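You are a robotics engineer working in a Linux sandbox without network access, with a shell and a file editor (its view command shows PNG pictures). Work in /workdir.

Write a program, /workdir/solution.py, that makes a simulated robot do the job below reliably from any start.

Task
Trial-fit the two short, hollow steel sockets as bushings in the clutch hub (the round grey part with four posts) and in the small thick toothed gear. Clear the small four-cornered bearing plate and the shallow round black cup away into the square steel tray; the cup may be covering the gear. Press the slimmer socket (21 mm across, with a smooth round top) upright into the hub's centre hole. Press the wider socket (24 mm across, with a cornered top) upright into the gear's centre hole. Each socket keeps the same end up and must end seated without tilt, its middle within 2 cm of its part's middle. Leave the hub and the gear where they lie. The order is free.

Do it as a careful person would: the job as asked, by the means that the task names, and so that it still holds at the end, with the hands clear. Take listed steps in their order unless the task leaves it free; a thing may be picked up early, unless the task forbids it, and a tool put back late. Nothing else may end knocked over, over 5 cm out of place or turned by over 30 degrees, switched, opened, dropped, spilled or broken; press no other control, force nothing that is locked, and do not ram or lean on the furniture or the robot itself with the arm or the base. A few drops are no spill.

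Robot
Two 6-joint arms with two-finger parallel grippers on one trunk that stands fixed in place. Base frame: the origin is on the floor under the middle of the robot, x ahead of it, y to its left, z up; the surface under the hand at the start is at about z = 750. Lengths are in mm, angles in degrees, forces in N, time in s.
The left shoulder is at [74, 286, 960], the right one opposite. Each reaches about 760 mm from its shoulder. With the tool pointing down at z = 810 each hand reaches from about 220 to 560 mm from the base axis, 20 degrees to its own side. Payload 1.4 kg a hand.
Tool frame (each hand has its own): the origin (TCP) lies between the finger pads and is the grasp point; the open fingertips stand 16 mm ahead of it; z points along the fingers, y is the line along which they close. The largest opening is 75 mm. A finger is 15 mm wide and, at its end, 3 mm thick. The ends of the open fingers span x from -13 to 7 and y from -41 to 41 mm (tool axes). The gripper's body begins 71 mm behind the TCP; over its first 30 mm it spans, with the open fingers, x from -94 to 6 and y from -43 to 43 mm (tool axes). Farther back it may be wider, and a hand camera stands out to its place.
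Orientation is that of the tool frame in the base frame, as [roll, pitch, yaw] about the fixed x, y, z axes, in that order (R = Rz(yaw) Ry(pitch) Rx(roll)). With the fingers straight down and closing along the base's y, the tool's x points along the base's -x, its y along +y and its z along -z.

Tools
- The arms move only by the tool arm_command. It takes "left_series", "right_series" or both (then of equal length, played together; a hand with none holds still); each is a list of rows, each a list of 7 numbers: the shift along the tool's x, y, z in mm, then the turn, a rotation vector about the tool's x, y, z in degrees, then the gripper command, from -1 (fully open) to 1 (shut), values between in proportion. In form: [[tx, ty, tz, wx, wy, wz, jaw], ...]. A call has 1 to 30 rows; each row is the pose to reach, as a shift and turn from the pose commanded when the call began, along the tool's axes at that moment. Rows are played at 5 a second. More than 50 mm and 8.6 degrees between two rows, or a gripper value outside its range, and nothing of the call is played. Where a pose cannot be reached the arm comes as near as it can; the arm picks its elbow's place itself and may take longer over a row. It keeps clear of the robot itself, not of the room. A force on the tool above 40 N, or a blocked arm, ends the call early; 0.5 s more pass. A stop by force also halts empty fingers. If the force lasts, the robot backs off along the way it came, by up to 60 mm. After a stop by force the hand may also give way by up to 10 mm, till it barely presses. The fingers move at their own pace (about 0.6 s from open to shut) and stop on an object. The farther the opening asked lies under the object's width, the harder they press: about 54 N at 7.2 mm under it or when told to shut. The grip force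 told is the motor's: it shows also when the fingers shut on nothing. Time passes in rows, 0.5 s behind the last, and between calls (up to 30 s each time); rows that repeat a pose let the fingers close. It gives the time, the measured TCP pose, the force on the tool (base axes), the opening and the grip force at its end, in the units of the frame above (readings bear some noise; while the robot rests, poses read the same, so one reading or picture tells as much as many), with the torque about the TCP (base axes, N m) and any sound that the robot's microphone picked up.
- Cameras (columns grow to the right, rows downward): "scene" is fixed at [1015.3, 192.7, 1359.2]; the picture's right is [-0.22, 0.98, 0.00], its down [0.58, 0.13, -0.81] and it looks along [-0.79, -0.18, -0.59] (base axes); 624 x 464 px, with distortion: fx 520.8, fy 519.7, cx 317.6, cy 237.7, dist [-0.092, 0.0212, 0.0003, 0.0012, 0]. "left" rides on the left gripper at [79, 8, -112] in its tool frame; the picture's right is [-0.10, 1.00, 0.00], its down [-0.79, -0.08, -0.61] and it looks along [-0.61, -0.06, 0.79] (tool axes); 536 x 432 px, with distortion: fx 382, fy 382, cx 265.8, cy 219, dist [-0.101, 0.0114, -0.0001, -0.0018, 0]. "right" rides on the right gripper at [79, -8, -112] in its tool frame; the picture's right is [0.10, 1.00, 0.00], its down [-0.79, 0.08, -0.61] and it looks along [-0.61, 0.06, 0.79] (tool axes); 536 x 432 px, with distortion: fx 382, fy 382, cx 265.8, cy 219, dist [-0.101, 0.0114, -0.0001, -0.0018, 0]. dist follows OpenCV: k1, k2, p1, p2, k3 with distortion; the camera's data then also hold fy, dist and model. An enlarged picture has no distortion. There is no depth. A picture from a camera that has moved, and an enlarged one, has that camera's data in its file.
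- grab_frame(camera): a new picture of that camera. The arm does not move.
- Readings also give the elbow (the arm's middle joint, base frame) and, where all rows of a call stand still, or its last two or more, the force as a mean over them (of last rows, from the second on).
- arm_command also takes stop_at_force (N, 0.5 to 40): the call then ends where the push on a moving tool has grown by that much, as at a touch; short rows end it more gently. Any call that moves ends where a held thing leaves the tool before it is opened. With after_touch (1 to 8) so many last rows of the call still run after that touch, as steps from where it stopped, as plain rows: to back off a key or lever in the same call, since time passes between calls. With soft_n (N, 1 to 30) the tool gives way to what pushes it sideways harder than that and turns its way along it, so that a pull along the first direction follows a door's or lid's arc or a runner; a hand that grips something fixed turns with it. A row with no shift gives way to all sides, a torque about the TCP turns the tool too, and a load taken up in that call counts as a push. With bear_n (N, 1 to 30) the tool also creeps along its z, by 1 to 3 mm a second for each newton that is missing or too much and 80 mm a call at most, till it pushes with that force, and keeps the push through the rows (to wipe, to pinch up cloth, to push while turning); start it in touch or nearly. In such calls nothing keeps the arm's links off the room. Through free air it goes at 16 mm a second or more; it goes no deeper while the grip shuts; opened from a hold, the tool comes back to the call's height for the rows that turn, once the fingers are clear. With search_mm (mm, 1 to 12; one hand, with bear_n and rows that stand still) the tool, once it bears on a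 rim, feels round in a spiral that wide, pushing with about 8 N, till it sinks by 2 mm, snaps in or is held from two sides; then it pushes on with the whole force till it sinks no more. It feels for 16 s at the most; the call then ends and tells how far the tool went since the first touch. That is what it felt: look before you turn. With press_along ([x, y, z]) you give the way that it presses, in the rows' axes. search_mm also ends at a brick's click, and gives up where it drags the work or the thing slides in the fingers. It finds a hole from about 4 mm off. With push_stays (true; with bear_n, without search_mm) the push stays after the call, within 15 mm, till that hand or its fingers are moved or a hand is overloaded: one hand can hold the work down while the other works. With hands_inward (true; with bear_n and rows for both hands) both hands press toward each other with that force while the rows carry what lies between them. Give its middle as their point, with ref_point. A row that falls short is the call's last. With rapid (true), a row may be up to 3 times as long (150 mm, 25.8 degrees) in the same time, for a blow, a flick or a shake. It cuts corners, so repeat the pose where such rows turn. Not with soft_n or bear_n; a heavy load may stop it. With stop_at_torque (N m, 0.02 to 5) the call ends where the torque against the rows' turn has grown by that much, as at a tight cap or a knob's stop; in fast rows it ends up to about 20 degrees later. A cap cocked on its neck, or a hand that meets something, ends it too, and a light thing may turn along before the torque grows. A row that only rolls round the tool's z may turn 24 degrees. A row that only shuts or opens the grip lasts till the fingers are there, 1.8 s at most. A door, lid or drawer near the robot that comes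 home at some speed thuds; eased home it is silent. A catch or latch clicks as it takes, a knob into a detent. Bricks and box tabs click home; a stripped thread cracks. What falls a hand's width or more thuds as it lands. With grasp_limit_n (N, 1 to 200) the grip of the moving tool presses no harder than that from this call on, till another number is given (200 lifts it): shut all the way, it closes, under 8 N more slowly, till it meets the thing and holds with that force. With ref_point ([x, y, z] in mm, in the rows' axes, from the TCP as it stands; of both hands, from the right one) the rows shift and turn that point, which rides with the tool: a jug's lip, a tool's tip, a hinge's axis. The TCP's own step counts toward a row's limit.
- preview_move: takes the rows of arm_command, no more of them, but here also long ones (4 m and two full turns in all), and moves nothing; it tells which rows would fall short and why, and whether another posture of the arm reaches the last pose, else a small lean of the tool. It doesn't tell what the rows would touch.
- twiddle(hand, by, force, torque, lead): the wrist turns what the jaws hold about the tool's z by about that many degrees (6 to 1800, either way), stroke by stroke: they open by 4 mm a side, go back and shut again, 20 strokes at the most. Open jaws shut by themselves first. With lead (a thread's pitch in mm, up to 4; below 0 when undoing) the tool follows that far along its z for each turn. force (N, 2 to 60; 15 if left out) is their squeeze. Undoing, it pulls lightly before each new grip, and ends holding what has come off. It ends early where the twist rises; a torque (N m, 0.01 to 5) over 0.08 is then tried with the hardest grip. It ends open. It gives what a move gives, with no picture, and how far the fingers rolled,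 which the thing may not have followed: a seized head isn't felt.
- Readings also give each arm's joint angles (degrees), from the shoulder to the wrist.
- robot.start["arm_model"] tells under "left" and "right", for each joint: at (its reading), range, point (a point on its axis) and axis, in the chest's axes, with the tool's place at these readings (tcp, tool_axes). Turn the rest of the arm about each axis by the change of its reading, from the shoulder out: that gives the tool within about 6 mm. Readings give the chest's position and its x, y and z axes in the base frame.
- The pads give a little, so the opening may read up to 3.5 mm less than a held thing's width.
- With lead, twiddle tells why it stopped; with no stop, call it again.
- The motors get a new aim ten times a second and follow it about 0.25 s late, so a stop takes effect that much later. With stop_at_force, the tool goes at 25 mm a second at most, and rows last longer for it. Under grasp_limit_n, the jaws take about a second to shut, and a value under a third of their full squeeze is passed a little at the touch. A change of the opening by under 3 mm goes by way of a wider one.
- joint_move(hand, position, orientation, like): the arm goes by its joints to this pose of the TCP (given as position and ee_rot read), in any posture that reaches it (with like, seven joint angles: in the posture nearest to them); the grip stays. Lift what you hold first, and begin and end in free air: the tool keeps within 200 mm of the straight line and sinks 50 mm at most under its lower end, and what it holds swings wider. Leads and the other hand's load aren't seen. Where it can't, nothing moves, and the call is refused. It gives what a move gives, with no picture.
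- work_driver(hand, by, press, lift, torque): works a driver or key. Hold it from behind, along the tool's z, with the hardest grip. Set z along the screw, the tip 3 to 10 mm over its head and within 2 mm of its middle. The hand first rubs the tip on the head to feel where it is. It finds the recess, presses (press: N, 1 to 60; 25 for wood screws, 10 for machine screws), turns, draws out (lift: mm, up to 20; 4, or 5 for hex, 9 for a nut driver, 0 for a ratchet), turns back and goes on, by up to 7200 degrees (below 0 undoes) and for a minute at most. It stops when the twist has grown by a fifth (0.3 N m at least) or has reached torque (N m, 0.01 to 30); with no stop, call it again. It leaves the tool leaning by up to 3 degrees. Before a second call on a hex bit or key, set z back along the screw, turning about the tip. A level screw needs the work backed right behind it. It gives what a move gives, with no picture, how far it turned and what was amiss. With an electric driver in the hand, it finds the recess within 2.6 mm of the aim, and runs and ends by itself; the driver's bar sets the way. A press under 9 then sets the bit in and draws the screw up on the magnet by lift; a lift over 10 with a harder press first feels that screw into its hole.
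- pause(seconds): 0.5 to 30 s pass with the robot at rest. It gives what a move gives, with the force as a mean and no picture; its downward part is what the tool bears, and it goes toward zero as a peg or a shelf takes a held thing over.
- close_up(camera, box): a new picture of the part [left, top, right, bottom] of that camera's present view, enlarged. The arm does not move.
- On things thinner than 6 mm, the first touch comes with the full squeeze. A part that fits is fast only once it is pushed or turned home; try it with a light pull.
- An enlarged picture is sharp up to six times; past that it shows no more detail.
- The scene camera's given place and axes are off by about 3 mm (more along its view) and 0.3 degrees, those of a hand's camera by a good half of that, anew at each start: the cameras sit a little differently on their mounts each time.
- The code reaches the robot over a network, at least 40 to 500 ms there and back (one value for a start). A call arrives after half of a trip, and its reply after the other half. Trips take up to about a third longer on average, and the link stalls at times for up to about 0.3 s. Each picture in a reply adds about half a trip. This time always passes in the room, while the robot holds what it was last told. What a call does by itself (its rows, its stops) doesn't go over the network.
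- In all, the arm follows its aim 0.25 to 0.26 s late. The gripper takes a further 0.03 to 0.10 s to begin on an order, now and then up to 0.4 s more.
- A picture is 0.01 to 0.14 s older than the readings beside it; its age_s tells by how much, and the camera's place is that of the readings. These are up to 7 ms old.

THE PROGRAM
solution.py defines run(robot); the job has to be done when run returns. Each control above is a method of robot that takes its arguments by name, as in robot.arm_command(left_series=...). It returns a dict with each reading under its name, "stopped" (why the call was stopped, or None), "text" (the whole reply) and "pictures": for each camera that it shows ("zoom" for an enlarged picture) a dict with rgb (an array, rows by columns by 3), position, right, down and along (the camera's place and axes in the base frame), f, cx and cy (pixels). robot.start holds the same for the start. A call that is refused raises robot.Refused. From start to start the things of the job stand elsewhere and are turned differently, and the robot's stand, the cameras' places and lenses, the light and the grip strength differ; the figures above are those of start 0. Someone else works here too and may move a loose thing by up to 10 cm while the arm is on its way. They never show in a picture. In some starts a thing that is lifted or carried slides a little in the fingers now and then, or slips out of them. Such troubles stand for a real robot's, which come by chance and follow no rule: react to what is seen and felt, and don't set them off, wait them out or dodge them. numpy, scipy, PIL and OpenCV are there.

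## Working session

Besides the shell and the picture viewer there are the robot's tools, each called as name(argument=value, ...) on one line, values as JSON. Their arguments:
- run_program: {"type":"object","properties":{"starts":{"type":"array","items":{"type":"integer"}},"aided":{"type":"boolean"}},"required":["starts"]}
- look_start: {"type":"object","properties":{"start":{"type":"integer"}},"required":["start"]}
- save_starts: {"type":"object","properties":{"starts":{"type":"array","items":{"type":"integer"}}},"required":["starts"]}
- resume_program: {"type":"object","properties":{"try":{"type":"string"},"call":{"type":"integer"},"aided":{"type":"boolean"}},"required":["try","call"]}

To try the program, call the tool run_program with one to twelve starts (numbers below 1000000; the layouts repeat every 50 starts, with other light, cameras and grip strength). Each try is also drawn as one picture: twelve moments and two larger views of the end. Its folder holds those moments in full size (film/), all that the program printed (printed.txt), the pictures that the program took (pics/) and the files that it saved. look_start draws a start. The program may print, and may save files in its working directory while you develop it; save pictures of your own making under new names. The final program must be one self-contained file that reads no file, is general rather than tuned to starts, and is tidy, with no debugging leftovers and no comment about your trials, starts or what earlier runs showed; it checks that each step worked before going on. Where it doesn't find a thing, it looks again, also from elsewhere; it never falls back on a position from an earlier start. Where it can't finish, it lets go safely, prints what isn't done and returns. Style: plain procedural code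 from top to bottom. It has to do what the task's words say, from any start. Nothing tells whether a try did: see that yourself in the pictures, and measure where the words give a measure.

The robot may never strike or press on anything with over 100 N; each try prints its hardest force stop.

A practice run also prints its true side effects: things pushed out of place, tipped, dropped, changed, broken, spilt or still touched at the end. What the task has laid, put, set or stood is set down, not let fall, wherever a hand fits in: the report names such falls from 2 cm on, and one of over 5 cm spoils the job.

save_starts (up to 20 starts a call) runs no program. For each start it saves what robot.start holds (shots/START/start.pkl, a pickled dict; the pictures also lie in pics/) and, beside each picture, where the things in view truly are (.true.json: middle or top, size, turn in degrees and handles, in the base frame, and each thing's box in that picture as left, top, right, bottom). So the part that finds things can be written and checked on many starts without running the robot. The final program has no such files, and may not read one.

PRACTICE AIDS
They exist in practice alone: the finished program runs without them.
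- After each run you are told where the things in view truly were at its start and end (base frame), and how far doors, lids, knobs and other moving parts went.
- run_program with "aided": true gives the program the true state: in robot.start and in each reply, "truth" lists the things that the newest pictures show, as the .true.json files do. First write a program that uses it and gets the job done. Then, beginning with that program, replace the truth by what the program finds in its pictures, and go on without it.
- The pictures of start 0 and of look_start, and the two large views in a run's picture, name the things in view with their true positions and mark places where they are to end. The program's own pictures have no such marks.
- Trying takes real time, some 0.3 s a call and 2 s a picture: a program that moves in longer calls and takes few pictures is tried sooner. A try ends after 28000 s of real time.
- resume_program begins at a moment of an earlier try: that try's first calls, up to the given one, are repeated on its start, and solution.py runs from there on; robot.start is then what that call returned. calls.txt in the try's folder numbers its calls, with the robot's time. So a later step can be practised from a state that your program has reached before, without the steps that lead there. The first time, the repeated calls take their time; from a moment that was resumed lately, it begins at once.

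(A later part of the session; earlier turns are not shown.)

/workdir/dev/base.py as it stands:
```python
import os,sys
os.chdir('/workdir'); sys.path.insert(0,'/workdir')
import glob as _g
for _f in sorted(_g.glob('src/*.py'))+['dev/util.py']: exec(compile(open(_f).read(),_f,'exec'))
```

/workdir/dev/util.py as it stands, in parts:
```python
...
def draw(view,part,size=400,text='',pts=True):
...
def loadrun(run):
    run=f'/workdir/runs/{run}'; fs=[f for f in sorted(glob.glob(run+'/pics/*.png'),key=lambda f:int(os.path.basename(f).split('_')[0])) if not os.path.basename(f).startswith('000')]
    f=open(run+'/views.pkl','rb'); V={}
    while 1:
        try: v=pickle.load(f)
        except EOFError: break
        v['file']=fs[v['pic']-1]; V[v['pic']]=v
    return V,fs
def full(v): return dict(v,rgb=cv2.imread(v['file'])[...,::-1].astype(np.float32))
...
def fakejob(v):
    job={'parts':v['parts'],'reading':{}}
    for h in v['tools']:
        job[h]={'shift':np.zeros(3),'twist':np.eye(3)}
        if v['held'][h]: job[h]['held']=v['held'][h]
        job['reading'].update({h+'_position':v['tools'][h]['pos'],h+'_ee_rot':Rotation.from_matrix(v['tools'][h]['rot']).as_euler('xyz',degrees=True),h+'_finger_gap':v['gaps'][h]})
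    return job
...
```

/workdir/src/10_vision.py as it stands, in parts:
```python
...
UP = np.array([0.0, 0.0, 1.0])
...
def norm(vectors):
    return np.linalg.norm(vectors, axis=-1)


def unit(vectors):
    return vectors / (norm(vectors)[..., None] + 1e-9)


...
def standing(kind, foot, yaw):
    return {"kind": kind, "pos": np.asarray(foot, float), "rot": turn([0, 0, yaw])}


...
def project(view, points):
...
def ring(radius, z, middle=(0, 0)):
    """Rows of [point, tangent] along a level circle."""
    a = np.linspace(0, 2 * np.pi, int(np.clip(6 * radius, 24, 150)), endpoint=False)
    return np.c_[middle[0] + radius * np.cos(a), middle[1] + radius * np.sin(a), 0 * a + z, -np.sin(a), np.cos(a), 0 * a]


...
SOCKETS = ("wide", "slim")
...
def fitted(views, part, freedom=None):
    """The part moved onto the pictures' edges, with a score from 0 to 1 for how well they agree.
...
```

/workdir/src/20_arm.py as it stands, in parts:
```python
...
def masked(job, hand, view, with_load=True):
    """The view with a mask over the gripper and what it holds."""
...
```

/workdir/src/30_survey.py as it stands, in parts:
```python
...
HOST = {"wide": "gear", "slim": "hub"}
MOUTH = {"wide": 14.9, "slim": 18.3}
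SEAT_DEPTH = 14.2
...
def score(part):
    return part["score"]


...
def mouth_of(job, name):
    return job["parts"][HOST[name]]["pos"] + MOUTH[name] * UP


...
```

run_program(starts=[30,32,33,34,35,36,37,38,19,29,22,0])

```text
start 30: the program did not end by itself; ended at 15 s after 23 calls; force stops 0; side effects: none; picture: runs/030_start30/film.png
truly, at the start (base frame, mm): clutch lifter plate middle [650.0, 19.0, 756.0], turned -90.0 degrees; steel soaking tray middle [401.0, 214.0, 770.0], turned -169.0 degrees; socket middle [453.0, -51.0, 764.0], turned -7.0 degrees; clutch hub middle [560.0, 30.0, 766.0], turned -90.0 degrees; oil spinner cup middle [460.0, -110.0, 772.0], turned -90.0 degrees; socket middle [453.0, -257.0, 764.0], turned 160.0 degrees; primary drive gear middle [460.0, -110.0, 757.0], turned -90.0 degrees; wire brush middle [365.0, -470.0, 770.0], turned 88.0 degrees; blue plastic scraper middle [474.0, -444.0, 761.0], turned 85.0 degrees
truly, at the end (base frame, mm): clutch lifter plate middle [650.0, 19.0, 756.0], turned -90.0 degrees; steel soaking tray middle [401.0, 214.0, 770.0], turned -169.0 degrees; socket middle [453.0, -51.0, 764.0], turned -7.0 degrees; clutch hub middle [560.0, 30.0, 766.0], turned -90.0 degrees; oil spinner cup middle [460.0, -110.0, 772.0], turned -90.0 degrees; socket middle [453.0, -257.0, 764.0], turned 160.0 degrees; primary drive gear middle [460.0, -110.0, 757.0], turned -90.0 degrees; wire brush middle [365.0, -470.0, 770.0], turned 88.0 degrees; oily grey rag middle [390.0, -750.0, 758.0], its own corners [[451.0, -673.0, 751.0], [485.0, -762.0, 751.0], [361.0, -856.0, 751.0], [301.0, -739.0, 749.0]], 72% lying open; blue plastic scraper middle [474.0, -444.0, 761.0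], turned 85.0 degrees

start 32: the program ran to its end; ended at 594 s after 496 calls; force stops 0; side effects: none; picture: runs/030_start32/film.png
truly, at the start (base frame, mm): clutch lifter plate middle [600.0, 19.0, 756.0], turned -90.0 degrees; steel soaking tray middle [405.0, 201.0, 770.0], turned -88.0 degrees; socket middle [276.0, 104.0, 764.0], turned -155.0 degrees; clutch hub middle [510.0, 30.0, 766.0], turned -90.0 degrees; oil spinner cup middle [410.0, -110.0, 772.0], turned -90.0 degrees; socket middle [511.0, -144.0, 764.0], turned -25.0 degrees; primary drive gear middle [410.0, -110.0, 757.0], turned -90.0 degrees; wire brush middle [315.0, -470.0, 770.0], turned 88.0 degrees; used clutch spring middle [638.0, -107.0, 762.0], turned -123.0 degrees; used clutch spring middle [648.0, -91.0, 762.0], turned -123.0 degrees; used clutch spring middle [658.0, -75.0, 762.0], turned -123.0 degrees; blue plastic scraper middle [424.0, -444.0, 761.0], turned 85.0 degrees; low round stool middle [616.0, 353.0, 833.0], turned -90.0 degrees; used clutch spring middle [690.0, -77.0, 770.0], turned -90.0 degrees; black side panel middle [703.0, -149.0, 762.0], turned -90.0 degrees; small nut middle [654.0, 193.0, 752.0], turned -80.0 degrees
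truly, at the end (base frame, mm): clutch lifter plate middle [371.0, 166.0, 760.0], turned -34.0 degrees; steel soaking tray middle [405.0, 201.0, 770.0], turned -88.0 degrees; socket middle [510.0, 30.0, 768.0], turned 135.0 degrees; clutch hub middle [510.0, 30.0, 766.0], turned -90.0 degrees; oil spinner cup middle [440.0, 204.0, 761.0], turned -54.0 degrees; socket middle [411.0, -110.0, 765.0], turned -46.0 degrees; primary drive gear middle [411.0, -110.0, 757.0], turned -90.0 degrees; wire brush middle [315.0, -470.0, 770.0], turned 88.0 degrees; oily grey rag middle [340.0, -750.0, 758.0], its own corners [[401.0, -673.0, 751.0], [435.0, -762.0, 751.0], [311.0, -856.0, 751.0], [251.0, -739.0, 749.0]], 72% lying open; blue plastic scraper middle [424.0, -444.0, 761.0], turned 85.0 degrees
Starting over: the fingers did not get round the slim
Starting over: the fingers did not get round the slim
Starting over: the fingers did not get round the slim
All done.
real 979 s, cpu 143, calls 496, pics 301

start 33: the program ran to its end; ended at 1285 s after 878 calls; force stops 0; side effects: none; picture: runs/030_start33/film.png
truly, at the start (base frame, mm): clutch lifter plate middle [600.0, 69.0, 756.0], turned -90.0 degrees; steel soaking tray middle [402.0, 264.0, 770.0], turned -95.0 degrees; socket middle [372.0, 36.0, 764.0], turned 46.0 degrees; clutch hub middle [467.0, 59.0, 766.0], turned -3.0 degrees; oil spinner cup middle [410.0, -60.0, 772.0], turned -90.0 degrees; socket middle [445.0, -117.0, 764.0], turned -153.0 degrees; primary drive gear middle [410.0, -60.0, 757.0], turned -90.0 degrees; wire brush middle [315.0, -420.0, 770.0], turned 88.0 degrees; blue plastic scraper middle [424.0, -394.0, 761.0], turned 85.0 degrees; used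 clutch spring middle [638.0, -57.0, 762.0], turned -123.0 degrees; used clutch spring middle [648.0, -41.0, 762.0], turned -123.0 degrees; used clutch spring middle [658.0, -25.0, 762.0], turned -123.0 degrees; used clutch spring middle [690.0, -27.0, 770.0], turned -90.0 degrees; low round stool middle [615.0, 403.0, 833.0], turned -90.0 degrees; black side panel middle [703.0, -99.0, 762.0], turned -90.0 degrees
truly, at the end (base frame, mm): clutch lifter plate middle [432.0, 228.0, 760.0], turned -81.0 degrees; steel soaking tray middle [402.0, 264.0, 770.0], turned -95.0 degrees; socket middle [524.0, -17.0, 768.0], turned 44.0 degrees; clutch hub middle [524.0, -17.0, 766.0], turned -1.0 degrees; oil spinner cup middle [364.0, 269.0, 761.0], turned -51.0 degrees; socket middle [415.0, -59.0, 765.0], turned -167.0 degrees; primary drive gear middle [415.0, -59.0, 757.0], turned -90.0 degrees; wire brush middle [315.0, -420.0, 770.0], turned 88.0 degrees; oily grey rag middle [340.0, -700.0, 758.0], its own corners [[401.0, -623.0, 751.0], [436.0, -712.0, 751.0], [311.0, -806.0, 751.0], [251.0, -689.0, 749.0]], 72% lying open; blue plastic scraper middle [424.0, -394.0, 761.0], turned 85.0 degrees; long cover bolt middle [335.0, -890.0, 758.0], turned 166.0 degrees
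Starting over: the wide is not where it was thought to be
Starting over: the wide is not where it was thought to be
Starting over: the wide is not where it was thought to be
Starting over: the wide is not where it was thought to be
Starting over: the wide is not where it was thought to be
Starting over: the wide is not where it was thought to be
Starting over: the hub is not where it was thought to be
Not done: wide
real 1656 s, cpu 291, calls 878, pics 655

start 34: the program ran to its end; ended at 651 s after 499 calls; force stops 0; side effects: none; picture: runs/030_start34/film.png
truly, at the start (base frame, mm): clutch lifter plate middle [650.0, -31.0, 756.0], turned -90.0 degrees; steel soaking tray middle [430.0, 230.0, 770.0], turned 154.0 degrees; socket middle [357.0, -32.0, 764.0], turned -38.0 degrees; clutch hub middle [466.0, -43.0, 766.0], turned -96.0 degrees; oil spinner cup middle [460.0, -160.0, 772.0], turned -90.0 degrees; socket middle [423.0, -268.0, 764.0], turned -2.0 degrees; primary drive gear middle [460.0, -160.0, 757.0], turned -90.0 degrees; wire brush middle [365.0, -520.0, 770.0], turned 88.0 degrees; blue plastic scraper middle [474.0, -494.0, 761.0], turned 85.0 degrees; used clutch spring middle [688.0, -157.0, 762.0], turned -123.0 degrees; used clutch spring middle [698.0, -141.0, 762.0], turned -123.0 degrees; used clutch spring middle [708.0, -125.0, 762.0], turned -123.0 degrees
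truly, at the end (base frame, mm): clutch lifter plate middle [398.0, 247.0, 760.0], turned -53.0 degrees; steel soaking tray middle [430.0, 230.0, 770.0], turned 154.0 degrees; socket middle [467.0, -43.0, 768.0], turned -6.0 degrees; clutch hub middle [467.0, -43.0, 766.0], turned -96.0 degrees; oil spinner cup middle [461.0, 215.0, 761.0], turned -41.0 degrees; socket middle [461.0, -158.0, 765.0], turned 3.0 degrees; primary drive gear middle [461.0, -158.0, 757.0], turned -94.0 degrees; wire brush middle [365.0, -520.0, 770.0], turned 88.0 degrees; oily grey rag middle [390.0, -800.0, 758.0], its own corners [[451.0, -723.0, 751.0], [485.0, -812.0, 751.0], [361.0, -906.0, 751.0], [301.0, -789.0, 749.0]], 72% lying open; blue plastic scraper middle [474.0, -494.0, 761.0], turned 85.0 degrees
Starting over: the right arm was stopped: stopped in row 11 (right hand): the held thing left the tool; the commanded pose is now the measured one
All done.
real 1051 s, cpu 153, calls 499, pics 321

start 35: the program ran to its end; ended at 1380 s after 1010 calls; force stops 0; side effects: none; picture: runs/030_start35/film.png
truly, at the start (base frame, mm): clutch lifter plate middle [650.0, 69.0, 756.0], turned -90.0 degrees; steel soaking tray middle [417.0, 294.0, 770.0], turned -16.0 degrees; socket middle [360.0, 148.0, 764.0], turned 79.0 degrees; clutch hub middle [456.0, 85.0, 766.0], turned -17.0 degrees; oil spinner cup middle [460.0, -60.0, 772.0], turned -90.0 degrees; socket middle [482.0, -253.0, 764.0], turned 104.0 degrees; primary drive gear middle [460.0, -60.0, 757.0], turned -90.0 degrees; wire brush middle [365.0, -420.0, 770.0], turned 88.0 degrees; blue plastic scraper middle [474.0, -394.0, 761.0], turned 85.0 degrees
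truly, at the end (base frame, mm): clutch lifter plate middle [392.0, 338.0, 760.0], turned -81.0 degrees; steel soaking tray middle [417.0, 294.0, 770.0], turned -16.0 degrees; socket middle [458.0, 85.0, 768.0], turned 119.0 degrees; clutch hub middle [458.0, 85.0, 766.0], turned -16.0 degrees; oil spinner cup middle [450.0, 285.0, 761.0], turned -50.0 degrees; socket middle [461.0, -59.0, 765.0], turned 171.0 degrees; primary drive gear middle [461.0, -59.0, 757.0], turned -91.0 degrees; wire brush middle [365.0, -420.0, 770.0], turned 88.0 degrees; oily grey rag middle [390.0, -700.0, 758.0], its own corners [[451.0, -623.0, 751.0], [485.0, -712.0, 751.0], [361.0, -806.0, 751.0], [301.0, -689.0, 749.0]], 72% lying open; blue plastic scraper middle [474.0, -394.0, 761.0], turned 85.0 degrees
Starting over: the plate is not where it was thought to be
Starting over: the wide is not where it was thought to be
Starting over: the wide is not where it was thought to be
Starting over: the wide is not where it was thought to be
Starting over: the wide is not where it was thought to be
Not done: wide
real 1852 s, cpu 348, calls 1010, pics 745

start 36: the program ran to its end; ended at 535 s after 378 calls; force stops 0; side effects: none; picture: runs/030_start36/film.png
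truly, at the start (base frame, mm): clutch lifter plate middle [650.0, -31.0, 756.0], turned -90.0 degrees; steel soaking tray middle [435.0, 156.0, 770.0], turned -77.0 degrees; socket middle [343.0, -50.0, 764.0], turned -83.0 degrees; clutch hub middle [453.0, -32.0, 766.0], turned -175.0 degrees; oil spinner cup middle [460.0, -160.0, 772.0], turned -90.0 degrees; socket middle [395.0, -117.0, 764.0], turned -88.0 degrees; primary drive gear middle [460.0, -160.0, 757.0], turned -90.0 degrees; wire brush middle [365.0, -520.0, 770.0], turned 88.0 degrees; used clutch spring middle [688.0, -157.0, 762.0], turned -123.0 degrees
truly, at the end (base frame, mm): clutch lifter plate middle [479.0, 131.0, 760.0], turned -77.0 degrees; steel soaking tray middle [435.0, 156.0, 770.0], turned -77.0 degrees; socket middle [454.0, -32.0, 768.0], turned -85.0 degrees; clutch hub middle [454.0, -32.0, 766.0], turned -175.0 degrees; oil spinner cup middle [401.0, 149.0, 761.0], turned -87.0 degrees; socket middle [461.0, -159.0, 765.0], turned -111.0 degrees; primary drive gear middle [461.0, -160.0, 757.0], turned -93.0 degrees; wire brush middle [365.0, -520.0, 770.0], turned 88.0 degrees; blue plastic scraper middle [474.0, -494.0, 761.0], turned 85.0 degrees; oily grey rag middle [390.0, -800.0, 758.0], its own corners [[451.0, -723.0, 751.0], [485.0, -812.0, 751.0], [361.0, -906.0, 751.0], [301.0, -789.0, 749.0]], 72% lying open
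Starting over: the right arm was stopped: stopped in row 8 (right hand): the held thing left the tool; the commanded pose is now the measured one
All done.
real 866 s, cpu 123, calls 378, pics 238

start 37: the program ran to its end; ended at 844 s after 678 calls; force stops 0; side effects: none; picture: runs/030_start37/film.png
truly, at the start (base frame, mm): clutch lifter plate middle [600.0, -31.0, 756.0], turned -90.0 degrees; steel soaking tray middle [389.0, 240.0, 770.0], turned -2.0 degrees; socket middle [368.0, 91.0, 764.0], turned -11.0 degrees; clutch hub middle [484.0, 51.0, 766.0], turned 12.0 degrees; oil spinner cup middle [410.0, -160.0, 772.0], turned -90.0 degrees; socket middle [306.0, -318.0, 764.0], turned -102.0 degrees; primary drive gear middle [410.0, -160.0, 757.0], turned -90.0 degrees
truly, at the end (base frame, mm): clutch lifter plate middle [355.0, 205.0, 760.0], turned -26.0 degrees; steel soaking tray middle [389.0, 240.0, 770.0], turned -2.0 degrees; socket middle [484.0, 50.0, 768.0], turned -33.0 degrees; clutch hub middle [484.0, 50.0, 766.0], turned 12.0 degrees; oil spinner cup middle [426.0, 240.0, 761.0], turned -46.0 degrees; socket middle [410.0, -159.0, 765.0], turned -93.0 degrees; primary drive gear middle [410.0, -159.0, 757.0], turned -87.0 degrees; wire brush middle [315.0, -520.0, 770.0], turned 88.0 degrees; blue plastic scraper middle [424.0, -494.0, 761.0], turned 85.0 degrees; oily grey rag middle [340.0, -800.0, 758.0], its own corners [[401.0, -723.0, 751.0], [435.0, -812.0, 751.0], [311.0, -906.0, 751.0], [251.0, -789.0, 749.0]], 72% lying open
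Starting over: the wide is not where it was thought to be
Starting over: the wide is not where it was thought to be
Starting over: the wide is not where it was thought to be
Starting over: the wide is not where it was thought to be
Starting over: the wide is not where it was thought to be
Starting over: the wide is not where it was thought to be
Not done: wide
real 1282 s, cpu 216, calls 678, pics 473

start 38: the program ran to its end; ended at 475 s after 321 calls; force stops 0; side effects: none; picture: runs/030_start38/film.png
truly, at the start (base frame, mm): clutch lifter plate middle [650.0, -31.0, 756.0], turned -90.0 degrees; steel soaking tray middle [455.0, 170.0, 770.0], turned -2.0 degrees; socket middle [456.0, -107.0, 764.0], turned 84.0 degrees; clutch hub middle [560.0, -20.0, 766.0], turned -90.0 degrees; oil spinner cup middle [460.0, -160.0, 772.0], turned -90.0 degrees; socket middle [395.0, -129.0, 764.0], turned -14.0 degrees; primary drive gear middle [460.0, -160.0, 757.0], turned -90.0 degrees; wire brush middle [365.0, -520.0, 770.0], turned 88.0 degrees; blue plastic scraper middle [474.0, -494.0, 761.0], turned 85.0 degrees; used clutch spring middle [688.0, -157.0, 762.0], turned -123.0 degrees; low round stool middle [666.0, 303.0, 833.0], turned -90.0 degrees; used clutch spring middle [698.0, -141.0, 762.0], turned -123.0 degrees; used clutch spring middle [708.0, -125.0, 762.0], turned -123.0 degrees
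truly, at the end (base frame, mm): clutch lifter plate middle [418.0, 204.0, 760.0], turned -28.0 degrees; steel soaking tray middle [455.0, 170.0, 770.0], turned -2.0 degrees; socket middle [561.0, -20.0, 768.0], turned 45.0 degrees; clutch hub middle [561.0, -20.0, 766.0], turned -90.0 degrees; oil spinner cup middle [489.0, 167.0, 761.0], turned -57.0 degrees; socket middle [460.0, -161.0, 765.0], turned -61.0 degrees; primary drive gear middle [461.0, -161.0, 757.0], turned -92.0 degrees; wire brush middle [365.0, -520.0, 770.0], turned 88.0 degrees; oily grey rag middle [390.0, -800.0, 758.0], its own corners [[451.0, -723.0, 751.0], [485.0, -812.0, 751.0], [361.0, -906.0, 751.0], [301.0, -789.0, 749.0]], 72% lying open; blue plastic scraper middle [474.0, -494.0, 761.0], turned 85.0 degrees
All done.
real 834 s, cpu 104, calls 321, pics 206

start 19: the program ran to its end; ended at 545 s after 369 calls; force stops 0; side effects: none; picture: runs/030_start19/film.png
truly, at the start (base frame, mm): clutch lifter plate middle [595.0, 192.0, 756.0], turned -12.0 degrees; steel soaking tray middle [432.0, 348.0, 770.0], turned 102.0 degrees; socket middle [358.0, 28.0, 764.0], turned -18.0 degrees; clutch hub middle [560.0, 80.0, 766.0], turned -90.0 degrees; oil spinner cup middle [460.0, -60.0, 772.0], turned -90.0 degrees; socket middle [473.0, -146.0, 764.0], turned -134.0 degrees; primary drive gear middle [460.0, -60.0, 757.0], turned -90.0 degrees; wire brush middle [365.0, -420.0, 770.0], turned 88.0 degrees
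truly, at the end (base frame, mm): clutch lifter plate middle [473.0, 320.0, 760.0], turned 2.0 degrees; steel soaking tray middle [432.0, 348.0, 770.0], turned 102.0 degrees; socket middle [558.0, 81.0, 768.0], turned -45.0 degrees; clutch hub middle [558.0, 81.0, 766.0], turned -90.0 degrees; oil spinner cup middle [393.0, 339.0, 761.0], turned -41.0 degrees; socket middle [463.0, -61.0, 765.0], turned -170.0 degrees; primary drive gear middle [463.0, -61.0, 757.0], turned -91.0 degrees; wire brush middle [365.0, -420.0, 770.0], turned 88.0 degrees; oily grey rag middle [390.0, -700.0, 758.0], its own corners [[451.0, -623.0, 751.0], [485.0, -712.0, 751.0], [361.0, -806.0, 751.0], [301.0, -689.0, 749.0]], 72% lying open; blue plastic scraper middle [474.0, -394.0, 761.0], turned 85.0 degrees
All done.
real 954 s, cpu 109, calls 369, pics 226

start 29: the program ran to its end; ended at 428 s after 324 calls; force stops 0; side effects: none; picture: runs/030_start29/film.png
truly, at the start (base frame, mm): clutch lifter plate middle [650.0, -31.0, 756.0], turned -90.0 degrees; steel soaking tray middle [427.0, 250.0, 770.0], turned -79.0 degrees; socket middle [319.0, 21.0, 764.0], turned 13.0 degrees; clutch hub middle [560.0, -20.0, 766.0], turned -90.0 degrees; oil spinner cup middle [460.0, -160.0, 772.0], turned -90.0 degrees; socket middle [378.0, -179.0, 764.0], turned 30.0 degrees; primary drive gear middle [460.0, -160.0, 757.0], turned -90.0 degrees; wire brush middle [365.0, -520.0, 770.0], turned 88.0 degrees; used clutch spring middle [688.0, -157.0, 762.0], turned -123.0 degrees; used clutch spring middle [698.0, -141.0, 762.0], turned -123.0 degrees
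truly, at the end (base frame, mm): clutch lifter plate middle [394.0, 204.0, 760.0], turned -86.0 degrees; steel soaking tray middle [427.0, 250.0, 770.0], turned -79.0 degrees; socket middle [558.0, -22.0, 768.0], turned -46.0 degrees; clutch hub middle [558.0, -22.0, 766.0], turned -91.0 degrees; oil spinner cup middle [463.0, 257.0, 761.0], turned -47.0 degrees; socket middle [461.0, -161.0, 765.0], turned 3.0 degrees; primary drive gear middle [461.0, -161.0, 757.0], turned -93.0 degrees; wire brush middle [365.0, -520.0, 770.0], turned 88.0 degrees; blue plastic scraper middle [474.0, -494.0, 761.0], turned 85.0 degrees; oily grey rag middle [390.0, -800.0, 758.0], its own corners [[451.0, -723.0, 751.0], [485.0, -812.0, 751.0], [361.0, -906.0, 751.0], [301.0, -789.0, 749.0]], 72% lying open
All done.
real 785 s, cpu 102, calls 324, pics 207

start 22: the program ran to its end; ended at 513 s after 387 calls; force stops 0; side effects: none; picture: runs/030_start22/film.png
truly, at the start (base frame, mm): clutch lifter plate middle [600.0, 69.0, 756.0], turned -90.0 degrees; steel soaking tray middle [449.0, 249.0, 770.0], turned -90.0 degrees; socket middle [274.0, 165.0, 764.0], turned 9.0 degrees; clutch hub middle [429.0, 58.0, 766.0], turned -94.0 degrees; oil spinner cup middle [410.0, -60.0, 772.0], turned -90.0 degrees; socket middle [286.0, -255.0, 764.0], turned -12.0 degrees; primary drive gear middle [410.0, -60.0, 757.0], turned -90.0 degrees; wire brush middle [315.0, -420.0, 770.0], turned 88.0 degrees; blue plastic scraper middle [424.0, -394.0, 761.0], turned 85.0 degrees; used clutch spring middle [638.0, -57.0, 762.0], turned -123.0 degrees; used clutch spring middle [648.0, -41.0, 762.0], turned -123.0 degrees; small nut middle [654.0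, 243.0, 752.0], turned -80.0 degrees; used clutch spring middle [658.0, -25.0, 762.0], turned -123.0 degrees; low round stool middle [616.0, 403.0, 833.0], turned -90.0 degrees
truly, at the end (base frame, mm): clutch lifter plate middle [484.0, 214.0, 760.0], turned -80.0 degrees; steel soaking tray middle [450.0, 249.0, 770.0], turned -90.0 degrees; socket middle [432.0, 59.0, 768.0], turned 44.0 degrees; clutch hub middle [432.0, 59.0, 766.0], turned -91.0 degrees; oil spinner cup middle [413.0, 250.0, 761.0], turned -52.0 degrees; socket middle [411.0, -59.0, 765.0], turned 18.0 degrees; primary drive gear middle [411.0, -60.0, 757.0], turned -88.0 degrees; oily grey rag middle [340.0, -700.0, 758.0], its own corners [[401.0, -623.0, 751.0], [435.0, -712.0, 751.0], [311.0, -806.0, 751.0], [251.0, -689.0, 749.0]], 72% lying open; wire brush middle [315.0, -420.0, 770.0], turned 88.0 degrees; blue plastic scraper middle [424.0, -394.0, 761.0], turned 85.0 degrees; long cover bolt middle [335.0, -890.0, 758.0], turned 166.0 degrees; long cover bolt middle [321.0, -890.0, 758.0], turned -7.0 degrees
All done.
real 893 s, cpu 117, calls 387, pics 249

start 0: the program ran to its end; ended at 537 s after 400 calls; force stops 0; side effects: none; picture: runs/030_start0/film.png
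truly, at the start (base frame, mm): clutch lifter plate middle [600.0, -31.0, 756.0], turned -90.0 degrees; steel soaking tray middle [378.0, 172.0, 770.0], turned 34.0 degrees; socket middle [286.0, -55.0, 764.0], turned -41.0 degrees; clutch hub middle [429.0, -39.0, 766.0], turned 176.0 degrees; oil spinner cup middle [410.0, -160.0, 772.0], turned -90.0 degrees; socket middle [291.0, -195.0, 764.0], turned 52.0 degrees; primary drive gear middle [410.0, -160.0, 757.0], turned -90.0 degrees; wire brush middle [315.0, -520.0, 770.0], turned 88.0 degrees; used clutch spring middle [638.0, -157.0, 762.0], turned -123.0 degrees; used clutch spring middle [648.0, -141.0, 762.0], turned -123.0 degrees; used clutch spring middle [658.0, -125.0, 762.0], turned -123.0 degrees; blue plastic scraper middle [424.0, -494.0, 761.0], turned 85.0 degrees; low round stool middle [616.0, 303.0, 833.0], turned -90.0 degrees
truly, at the end (base frame, mm): clutch lifter plate middle [428.0, 162.0, 760.0], turned -77.0 degrees; steel soaking tray middle [378.0, 172.0, 770.0], turned 34.0 degrees; socket middle [428.0, -40.0, 768.0], turned -49.0 degrees; clutch hub middle [428.0, -40.0, 766.0], turned 176.0 degrees; oil spinner cup middle [345.0, 152.0, 761.0], turned -69.0 degrees; socket middle [411.0, -160.0, 765.0], turned 71.0 degrees; primary drive gear middle [411.0, -161.0, 757.0], turned -89.0 degrees; wire brush middle [315.0, -520.0, 770.0], turned 88.0 degrees; oily grey rag middle [340.0, -800.0, 758.0], its own corners [[401.0, -723.0, 751.0], [435.0, -812.0, 751.0], [311.0, -906.0, 751.0], [251.0, -789.0, 749.0]], 72% lying open; blue plastic scraper middle [424.0, -494.0, 761.0], turned 85.0 degrees
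Starting over: the wide is not where it was thought to be
All done.
real 968 s, cpu 143, calls 400, pics 251
```

```bash
cd /workdir && ls runs/030_start30; cat runs/030_start30/printed.txt; tail -8 runs/030_start30/log.txt | cut -c1-200; tail -3 runs/030_start30/calls.txt | cut -c1-200; free -g; for s in 33 35 37; do echo == $s; grep -E "^(STEP|TROUBLE|  INHOLE|  options)" runs/030_start$s/log.txt | sed 's/np.float64//g; s/array//g; s/  */ /g; s/[()]//g' | cut -c1-260 | sed -n 5,16p; done
```

```text
calls.pkl
calls.txt
film
film.png
log.txt
pics
printed.txt
solution.py
views.pkl
    zoom pic 2 left
    #3 t7 l 29 [131.1, 567.7, 1011.3] F [0.0, -3.3, -1.7] gap 75.1 0.1   
    zoom pic 4 right
    #6 t13 r 27 [130.8, -568.3, 1014.6] F [-0.4, 5.4, -4.0] gap 75.1 0.0   
  search tray [395.4 210.1 750. ] 0.98
21 14.3 s close_up
22 14.4 s close_up
23 14.5 s close_up
               total        used        free      shared  buff/cache   available
Mem:               3           0           3           0           0           3
Swap:              0           0           0
== 33
 options [0.73, 'wide', [376., 32.], 0.76, 'slim', [376., 32.], 0.41, 'wide', [260., -53.], 0.56, 'slim', [261., -55.], 0.67, 'wide', [ 448., -122.], 0.54, 'slim', [ 448., -119.], 0.35, 'wide', [ 310., -559.], 0.42, 'slim', [ 309., -559.], 0.42, 'wide', [413.,
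STEP wide
 INHOLE [ 0.3 -0. -9.1] 0.83 
 INHOLE [ 0.2 -0.3 -12.3] 0.93 
 options [0.71, 'wide', [376., 32.], 0.77, 'slim', [376., 32.], 0.42, 'wide', [260., -53.], 0.56, 'slim', [260., -55.], 0.37, 'wide', [ 310., -559.], 0.43, 'slim', [ 310., -559.], 0.22, 'wide', [267., 183.], 0.37, 'slim', [267., 182.], 0.42, 'slim', [471., 54.
 options [0.19, 'wide', [520., -84.], 0.21, 'slim', [511., -77.], 0.1, 'wide', [620., 144.], 0.16, 'slim', [637., 139.], 0.1, 'wide', [ 401., -330.], -0.01, 'wide', [ 559., -103.], 0.15, 'slim', [ 560., -103.], 0.42, 'slim', [471., 54.]]
 options [0.29, 'wide', [ 535., -167.], 0.3, 'slim', [ 537., -167.], 0.22, 'wide', [271., -30.], 0.21, 'slim', [271., -30.], 0.19, 'wide', [271., -2.], 0.17, 'slim', [271., -9.], 0.09, 'wide', [ 571., -240.], 0.2, 'slim', [ 570., -238.], 0.72, 'wide', [418., -
STEP wide
TROUBLE the wide is not where it was thought to be
 options [0.43, 'wide', [376., 32.], 1.07, 'slim', [376., 32.], 0.41, 'wide', [260., -53.], 0.56, 'slim', [260., -55.], 0.36, 'wide', [ 310., -559.], 0.42, 'slim', [ 309., -559.], 0.23, 'wide', [264., 184.], 0.38, 'slim', [267., 182.], 0.42, 'slim', [471., 54.
 options [0.18, 'wide', [518., -80.], 0.21, 'slim', [511., -75.], 0.13, 'wide', [ 425., -263.], 0.24, 'slim', [ 426., -263.], 0.1, 'wide', [637., 141.], 0.15, 'slim', [616., 148.], 0.07, 'wide', [ 550., -109.], 0.19, 'slim', [ 551., -112.], 0.42, 'slim', [471.
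 options [0.29, 'wide', [ 535., -168.], 0.3, 'slim', [ 538., -167.], 0.2, 'wide', [271., -18.], 0.16, 'slim', [271., -9.], 0.09, 'wide', [ 450., -274.], 0.14, 'slim', [ 451., -278.], 0.1, 'wide', [ 571., -239.], 0.21, 'slim', [ 572., -238.], 0.72, 'wide', [418
== 35
 options [0.15, 'wide', [ 493., -187.], 0.21, 'slim', [ 494., -187.], 0.24, 'wide', [506., 433.], 0.26, 'slim', [507., 436.], 0.15, 'wide', [544., 93.], 0.21, 'slim', [552., 100.], 0.1, 'wide', [ 583., -279.], 0.2, 'slim', [ 581., -277.], 0.42, 'wide', [453., 
STEP plate
TROUBLE the plate is not where it was thought to be
 options [0.66, 'wide', [355., 151.], 0.78, 'slim', [355., 151.], 0.65, 'wide', [ 474., -251.], 0.57, 'slim', [ 474., -251.], 0.41, 'wide', [ 350., -549.], 0.48, 'slim', [ 350., -550.], 0.4, 'wide', [ 458., -463.], 0.38, 'slim', [ 457., -465.], 0.42, 'slim', [
 options [0.29, 'wide', [ 456., -350.], 0.14, 'slim', [ 456., -348.], 0.13, 'wide', [ 580., -114.], 0.23, 'slim', [ 580., -115.], 0.22, 'wide', [388., 25.], 0.17, 'slim', [389., 27.], 0.15, 'wide', [ 455., -302.], 0.12, 'slim', [ 454., -302.], 0.42, 'slim', [4
 options [0.13, 'wide', [415., 143.], 0.23, 'slim', [415., 143.], 0.16, 'wide', [ 491., -192.], 0.18, 'slim', [ 492., -192.], 0.26, 'wide', [515., 423.], 0.25, 'slim', [516., 423.], 0.11, 'wide', [ 583., -281.], 0.2, 'slim', [ 582., -279.], 0.42, 'wide', [453.
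STEP plate
 options [0.66, 'wide', [355., 151.], 0.77, 'slim', [355., 151.], 0.65, 'wide', [ 474., -251.], 0.57, 'slim', [ 474., -251.], 0.44, 'wide', [ 350., -549.], 0.47, 'slim', [ 350., -550.], 0.4, 'wide', [ 457., -464.], 0.38, 'slim', [ 457., -465.], 0.42, 'slim', [
 options [0.24, 'wide', [ 446., -337.], 0.12, 'slim', [ 447., -337.], 0.24, 'wide', [465., -22.], 0.2, 'slim', [462., -19.], 0.18, 'wide', [399., -32.], 0.17, 'slim', [398., -33.], 0.23, 'wide', [389., 18.], 0.19, 'slim', [388., 22.], 0.42, 'slim', [450., 87.]
 options [0.17, 'wide', [ 492., -189.], 0.22, 'slim', [ 495., -187.], 0.12, 'wide', [413., 144.], 0.22, 'slim', [414., 144.], 0.1, 'wide', [ 584., -282.], 0.21, 'slim', [ 584., -280.], 0.18, 'wide', [309., 153.], 0.15, 'slim', [308., 153.], 0.42, 'wide', [453.
STEP wide
 INHOLE [ -0.1 -0. -14.6] 0.88 
== 37
 options [0.83, 'wide', [369., 97.], 0.75, 'slim', [370., 97.], 0.47, 'wide', [255., -72.], 0.62, 'slim', [254., -71.], 0.67, 'wide', [ 307., -313.], 0.45, 'slim', [ 309., -305.], 0.3, 'wide', [259., 151.], 0.51, 'slim', [259., 147.], 0.42, 'wide', [ 411., -15
STEP wide
TROUBLE the wide is not where it was thought to be
 options [0.51, 'wide', [369., 97.], 1.04, 'slim', [370., 97.], 0.48, 'wide', [255., -72.], 0.61, 'slim', [255., -71.], 0.67, 'wide', [ 307., -313.], 0.44, 'slim', [ 309., -305.], 0.31, 'wide', [259., 147.], 0.5, 'slim', [259., 147.], 0.42, 'wide', [ 411., -15
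STEP wide
 INHOLE [ -0.1 -0. -14.3] 0.88 
 INHOLE [ 0.2 -0.6 -12.7] 0.89 
 options [0.51, 'wide', [369., 97.], 1.04, 'slim', [370., 97.], 0.5, 'wide', [255., -72.], 0.6, 'slim', [255., -71.], 0.29, 'wide', [259., 151.], 0.5, 'slim', [259., 147.], 0.42, 'wide', [ 417., -558.], 0.39, 'slim', [ 417., -561.], 0.42, 'slim', [486., 56.]]
 options [0.16, 'wide', [537., -68.], 0.23, 'slim', [533., -66.], 0.21, 'wide', [415., -33.], 0.17, 'slim', [416., -40.], 0.11, 'wide', [ 466., -281.], 0.19, 'slim', [ 464., -269.], 0.21, 'wide', [401., 13.], 0.19, 'slim', [402., 17.], 0.72, 'wide', [ 412., -1
STEP wide
TROUBLE the wide is not where it was thought to be
 options [0.52, 'wide', [369., 97.], 1.1, 'slim', [370., 97.], 0.3, 'wide', [259., 147.], 0.5, 'slim', [259., 147.], 0.42, 'wide', [ 417., -558.], 0.41, 'slim', [ 417., -561.], 0.19, 'wide', [255., -72.], 0.3, 'slim', [255., -71.], 0.42, 'slim', [486., 56.]]
```

```bash
cd /workdir && grep -h INHOLE runs/030_*/log.txt | sed 's/  */ /g; s/H-*[0-9]* yaw -*[0-9]*//' | awk '{printf "%s | ", $0; if (NR%2==0) print ""}' | sed 's/INHOLE//g' | head -40
```

```text
  [ -0.2 0.2 -13.6] 0.91  |   [ -0.3 0.1 -13.4] 0.93  | 
  [-0. -0.1 -7.4] 0.9  |   [ -0. 0. -13.7] 0.93  | 
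  [ 0.1 0. -10.1] 0.84  |   [ 0.4 -0.2 -12.8] 0.94  | 
  [ 0. 0. -8.7] 0.86  |   [ 0. 0.1 -14.5] 0.93  | 
  [ 0. 0. -8.] 0.83  |   [ 0.4 -0.2 -12.1] 0.93  | 
  [ 0.6 0.1 -12.7] 0.93  |   [ 0.1 0.2 -13.9] 0.88  | 
  [ 0.6 0. -13.3] 0.93  |   [-0. 0. -6.9] 0.91  | 
  [ -0. -0.1 -13.2] 0.92  |   [ -0. -0.1 -14. ] 0.87  | 
  [ 0.1 -0.5 -12.3] 0.92  |   [-0. -0. -7.4] 0.85  | 
  [ 0. -0.1 -13.5] 0.9  |   [-0.1 -0.3 -9.5] 0.82  | 
  [ -0. -0.3 -13.7] 0.86  |   [ -0.1 0.2 -13.4] 0.9  | 
  [ 0.1 0. -14.2] 0.92  |   [ 0.3 -0. -9.1] 0.83  | 
  [ 0.2 -0.3 -12.3] 0.93  |   [ -0. 0.1 -10.5] 0.89  | 
  [ 0. 0. -14.7] 0.96  |   [ 0.1 -0.1 -8.5] 0.82  | 
  [ 0. -0.4 -11.6] 0.93  |   [ 0. -0.3 -11.2] 0.92  | 
  [ -0. -0.2 -13.6] 0.86  |   [ -0. -0.4 -11.5] 0.92  | 
  [ 0.1 -0.4 -11.3] 0.93  |   [ 0.1 -0.3 -12.3] 0.91  | 
  [ -0.1 -0.3 -13.4] 0.92  |   [ 0.1 0.3 -3.6] 0.95  | 
  [ 0. 0. -13.2] 0.98  |   [ -0.1 -0. -14.6] 0.88  | 
  [ 0. 0.1 -12.3] 0.95  |   [ 0. -0. -12.1] 0.9  | 
  [ -0.1 -0.1 -14.4] 0.9  |   [ 0. 0. -12.1] 0.95  | 
  [ 0.2 0. -12.5] 0.95  |   [ -0.1 -0.1 -14.5] 0.89  | 
  [ 0.1 0. -12.5] 0.93  |   [ 0. 0. -10.5] 0.88  | 
  [ 0.2 0. -14.1] 0.92  |   [ -0.1 0.3 -14. ] 0.88  | 
  [ -0.1 0.1 -14.2] 0.91  |   [ 0. -0. -5.9] 0.95  | 
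  [ -0. 0.1 -13.6] 0.92  |   [ -0.1 -0. -14.3] 0.88  | 
  [ 0.2 -0.6 -12.7] 0.89  |   [ 0. -0.1 -7.9] 0.89  | 
  [ -0. 0.2 -13.4] 0.93  |   [-0.2 0. -9. ] 0.79  | 
  [ -0. -0. -14.3] 0.92  |   [ 0. 0. -9.4] 0.86  | 
  [ 0. -0.2 -14.4] 0.96  | 
```

```bash
cd /workdir && cat > dev/c7.py <<'EOF'
exec(open('/workdir/dev/base.py').read())
def in_hole(view,name,mouth,fr):
    guesses=[dict(standing(name,mouth-depth*UP,yaw),sunk=SEAT_DEPTH+1) for depth in (11,12.6,14.2) for yaw in range(0,60,12)]
    return max((fitted([view],g,fr) for g in guesses),key=score)
out={'wide':[],'slim':[]}; ims=[]
for run in [os.path.basename(r) for r in sorted(glob.glob('runs/030_*'))]:
    V,fs=loadrun(run)
    for k,v in V.items():
        if 'close_up sight_in_hole leave_socket' not in v['tag']: continue
        h=v['tag'].split()[1]; job=fakejob(v); w=masked(job,h,full(v)); w0=masked(job,h,full(V[k-1]))
        name=min((n for n in SOCKETS if HOST[n] in v['parts']),key=lambda n:norm(mouth_of(job,n)-v['tools'][h]['pos']))
        m=mouth_of(job,name); host=v['parts'][HOST[name]]; r=[]
        f=in_hole(w,name,m,[0.3,0.3,3,0.5,0.5,5]); r.append(m[2]-f['pos'][2])
        f=in_hole(w,name,m,[0.1,0.1,3,0,0,5]); r.append(m[2]-f['pos'][2])
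        cv2.fillConvexPoly(w0['hidden'],cv2.convexHull(project(w0,np.vstack([m+ring(10.5,z)[:,:3] for z in(0,14)])).astype(np.int32)),255)
        h2=fitted([w0],host); m2=h2['pos']+MOUTH[name]*UP
        f=in_hole(w,name,m2,[0.1,0.1,3,0,0,5]); r.append(m[2]-f['pos'][2])
        f0=in_hole(w0,name,m2,[0.1,0.1,3,0,0,5]); r.append(m[2]-f0['pos'][2])
        out[name].append(r+[score(host),score(h2),np.degrees(np.arccos(unit(w['pos']-m)[2]))])
        if name=='wide' and len(ims)<8: ims+=[draw(w0,h2,380),draw(w,f,380)]
for k,a in out.items(): print(k); print(np.array(a).T)
cv2.imwrite('v/c7.png',np.vstack([np.hstack(ims[:4]),np.hstack(ims[4:8])]))
EOF
python dev/c7.py; for n in tray hub cup gear plate stool; do echo $n $(for r in runs/030_*; do grep "search $n" $r/log.txt | awk '{print $NF}' | sort -n | sed -n '1p;$p' | tr '\n' '-'; echo; done); done
```

```text
wide
[[13.44 12.8  12.05 13.25 12.27 13.75 12.29 11.63 11.49 13.35 12.31 12.11 12.46 14.2  12.74 14.25]
 [13.98 13.75 13.78 14.24 13.67 14.18 13.84 13.66 13.64 13.58 14.37 14.33 14.34 14.37 14.49 14.4 ]
 [13.98 13.74 13.76 14.15 13.87 14.16 13.83 13.64 13.6  13.58 14.38 14.33 14.3  14.38 14.48 14.4 ]
 [11.   10.11 11.   12.18 11.   11.    9.71 11.   11.83 11.   11.78 11.   10.81 10.85 11.   11.  ]
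 [ 0.83  0.83  0.84  0.81  0.82  0.83  0.83  0.82  0.82  0.81  0.86  0.86  0.87  0.85  0.85  0.82]
 [ 0.94  0.96  0.95  0.95  0.93  0.93  0.95  0.93  0.92  0.93  0.96  0.96  0.96  0.95  0.95  0.94]
 [35.98 37.91 32.5  42.09 37.39 34.13 37.18 37.25 36.9  35.84 36.1  35.73 34.23 35.69 33.01 36.04]]
slim
[[13.75 14.47 13.75 13.24 14.2  14.72 13.22 14.03 13.6  14.15 14.39]
 [14.   14.32 14.   14.3  14.51 14.51 14.   14.29 14.08 14.26 14.42]
 [13.37 14.31 14.05 14.3  14.51 14.51 14.   14.29 14.08 14.26 14.42]
 [11.   11.    8.65 10.42 10.96 10.38 11.    7.96 11.   11.    8.77]
 [ 0.79  0.81  0.89  0.82  0.81  0.86  0.89  0.86  0.88  0.85  0.85]
 [ 0.84  0.84  0.94  0.84  0.83  0.9   0.94  0.91  0.94  0.9   0.88]
 [40.62 51.99 33.01 52.51 51.73 51.01 37.57 37.49 38.4  40.52 54.2 ]]
tray 0.88-0.88- 0.98-0.98- 0.99-0.99- 0.99-0.99- 0.98-0.98- 0.99-0.99- 0.99-0.99- 0.99-0.99- 0.99-0.99- 0.99-0.99- 0.97-0.98- 0.99-0.99-
hub 0.78-0.83- 0.93-0.93- 0.95-0.96- 0.94-0.95- 0.91-0.93- 0.92-0.93- 0.95-0.95- 0.93-0.93- 0.95-0.96- 0.95-0.95- 0.93-0.93-
cup 0.91-0.93- 0.91-0.95- 0.9-0.93- 0.9-0.93- 0.88-0.94- 0.92-0.94- 0.92-0.94- 0.79-0.93- 0.94-0.95- 0.93-0.95- 0.88-0.9-
gear 0.57-0.97- 0.49-0.85- 0.52-0.95- 0.52-0.89- 0.51-0.93- 0.49-0.84- 0.51-0.85- 0.47-0.95- 0.5-0.81- 0.52-0.82- 0.51-0.93-
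plate 0.8-0.91- 0.94-0.96- 0.94-0.96- 0.95-0.97- 0.94-0.97- 0.95-0.97- 0.91-0.96- 0.92-0.97- 0.95-0.97- 0.93-0.97- 0.91-0.96-
stool 0.92-0.93- 0.87-0.87- 0.85-0.85- 0.97-0.97- 0.96-0.96- 0.87-0.87- 0.4-0.42- 0.94-0.94- 0.95-0.95- 0.79-0.8- 0.95-0.95-
```

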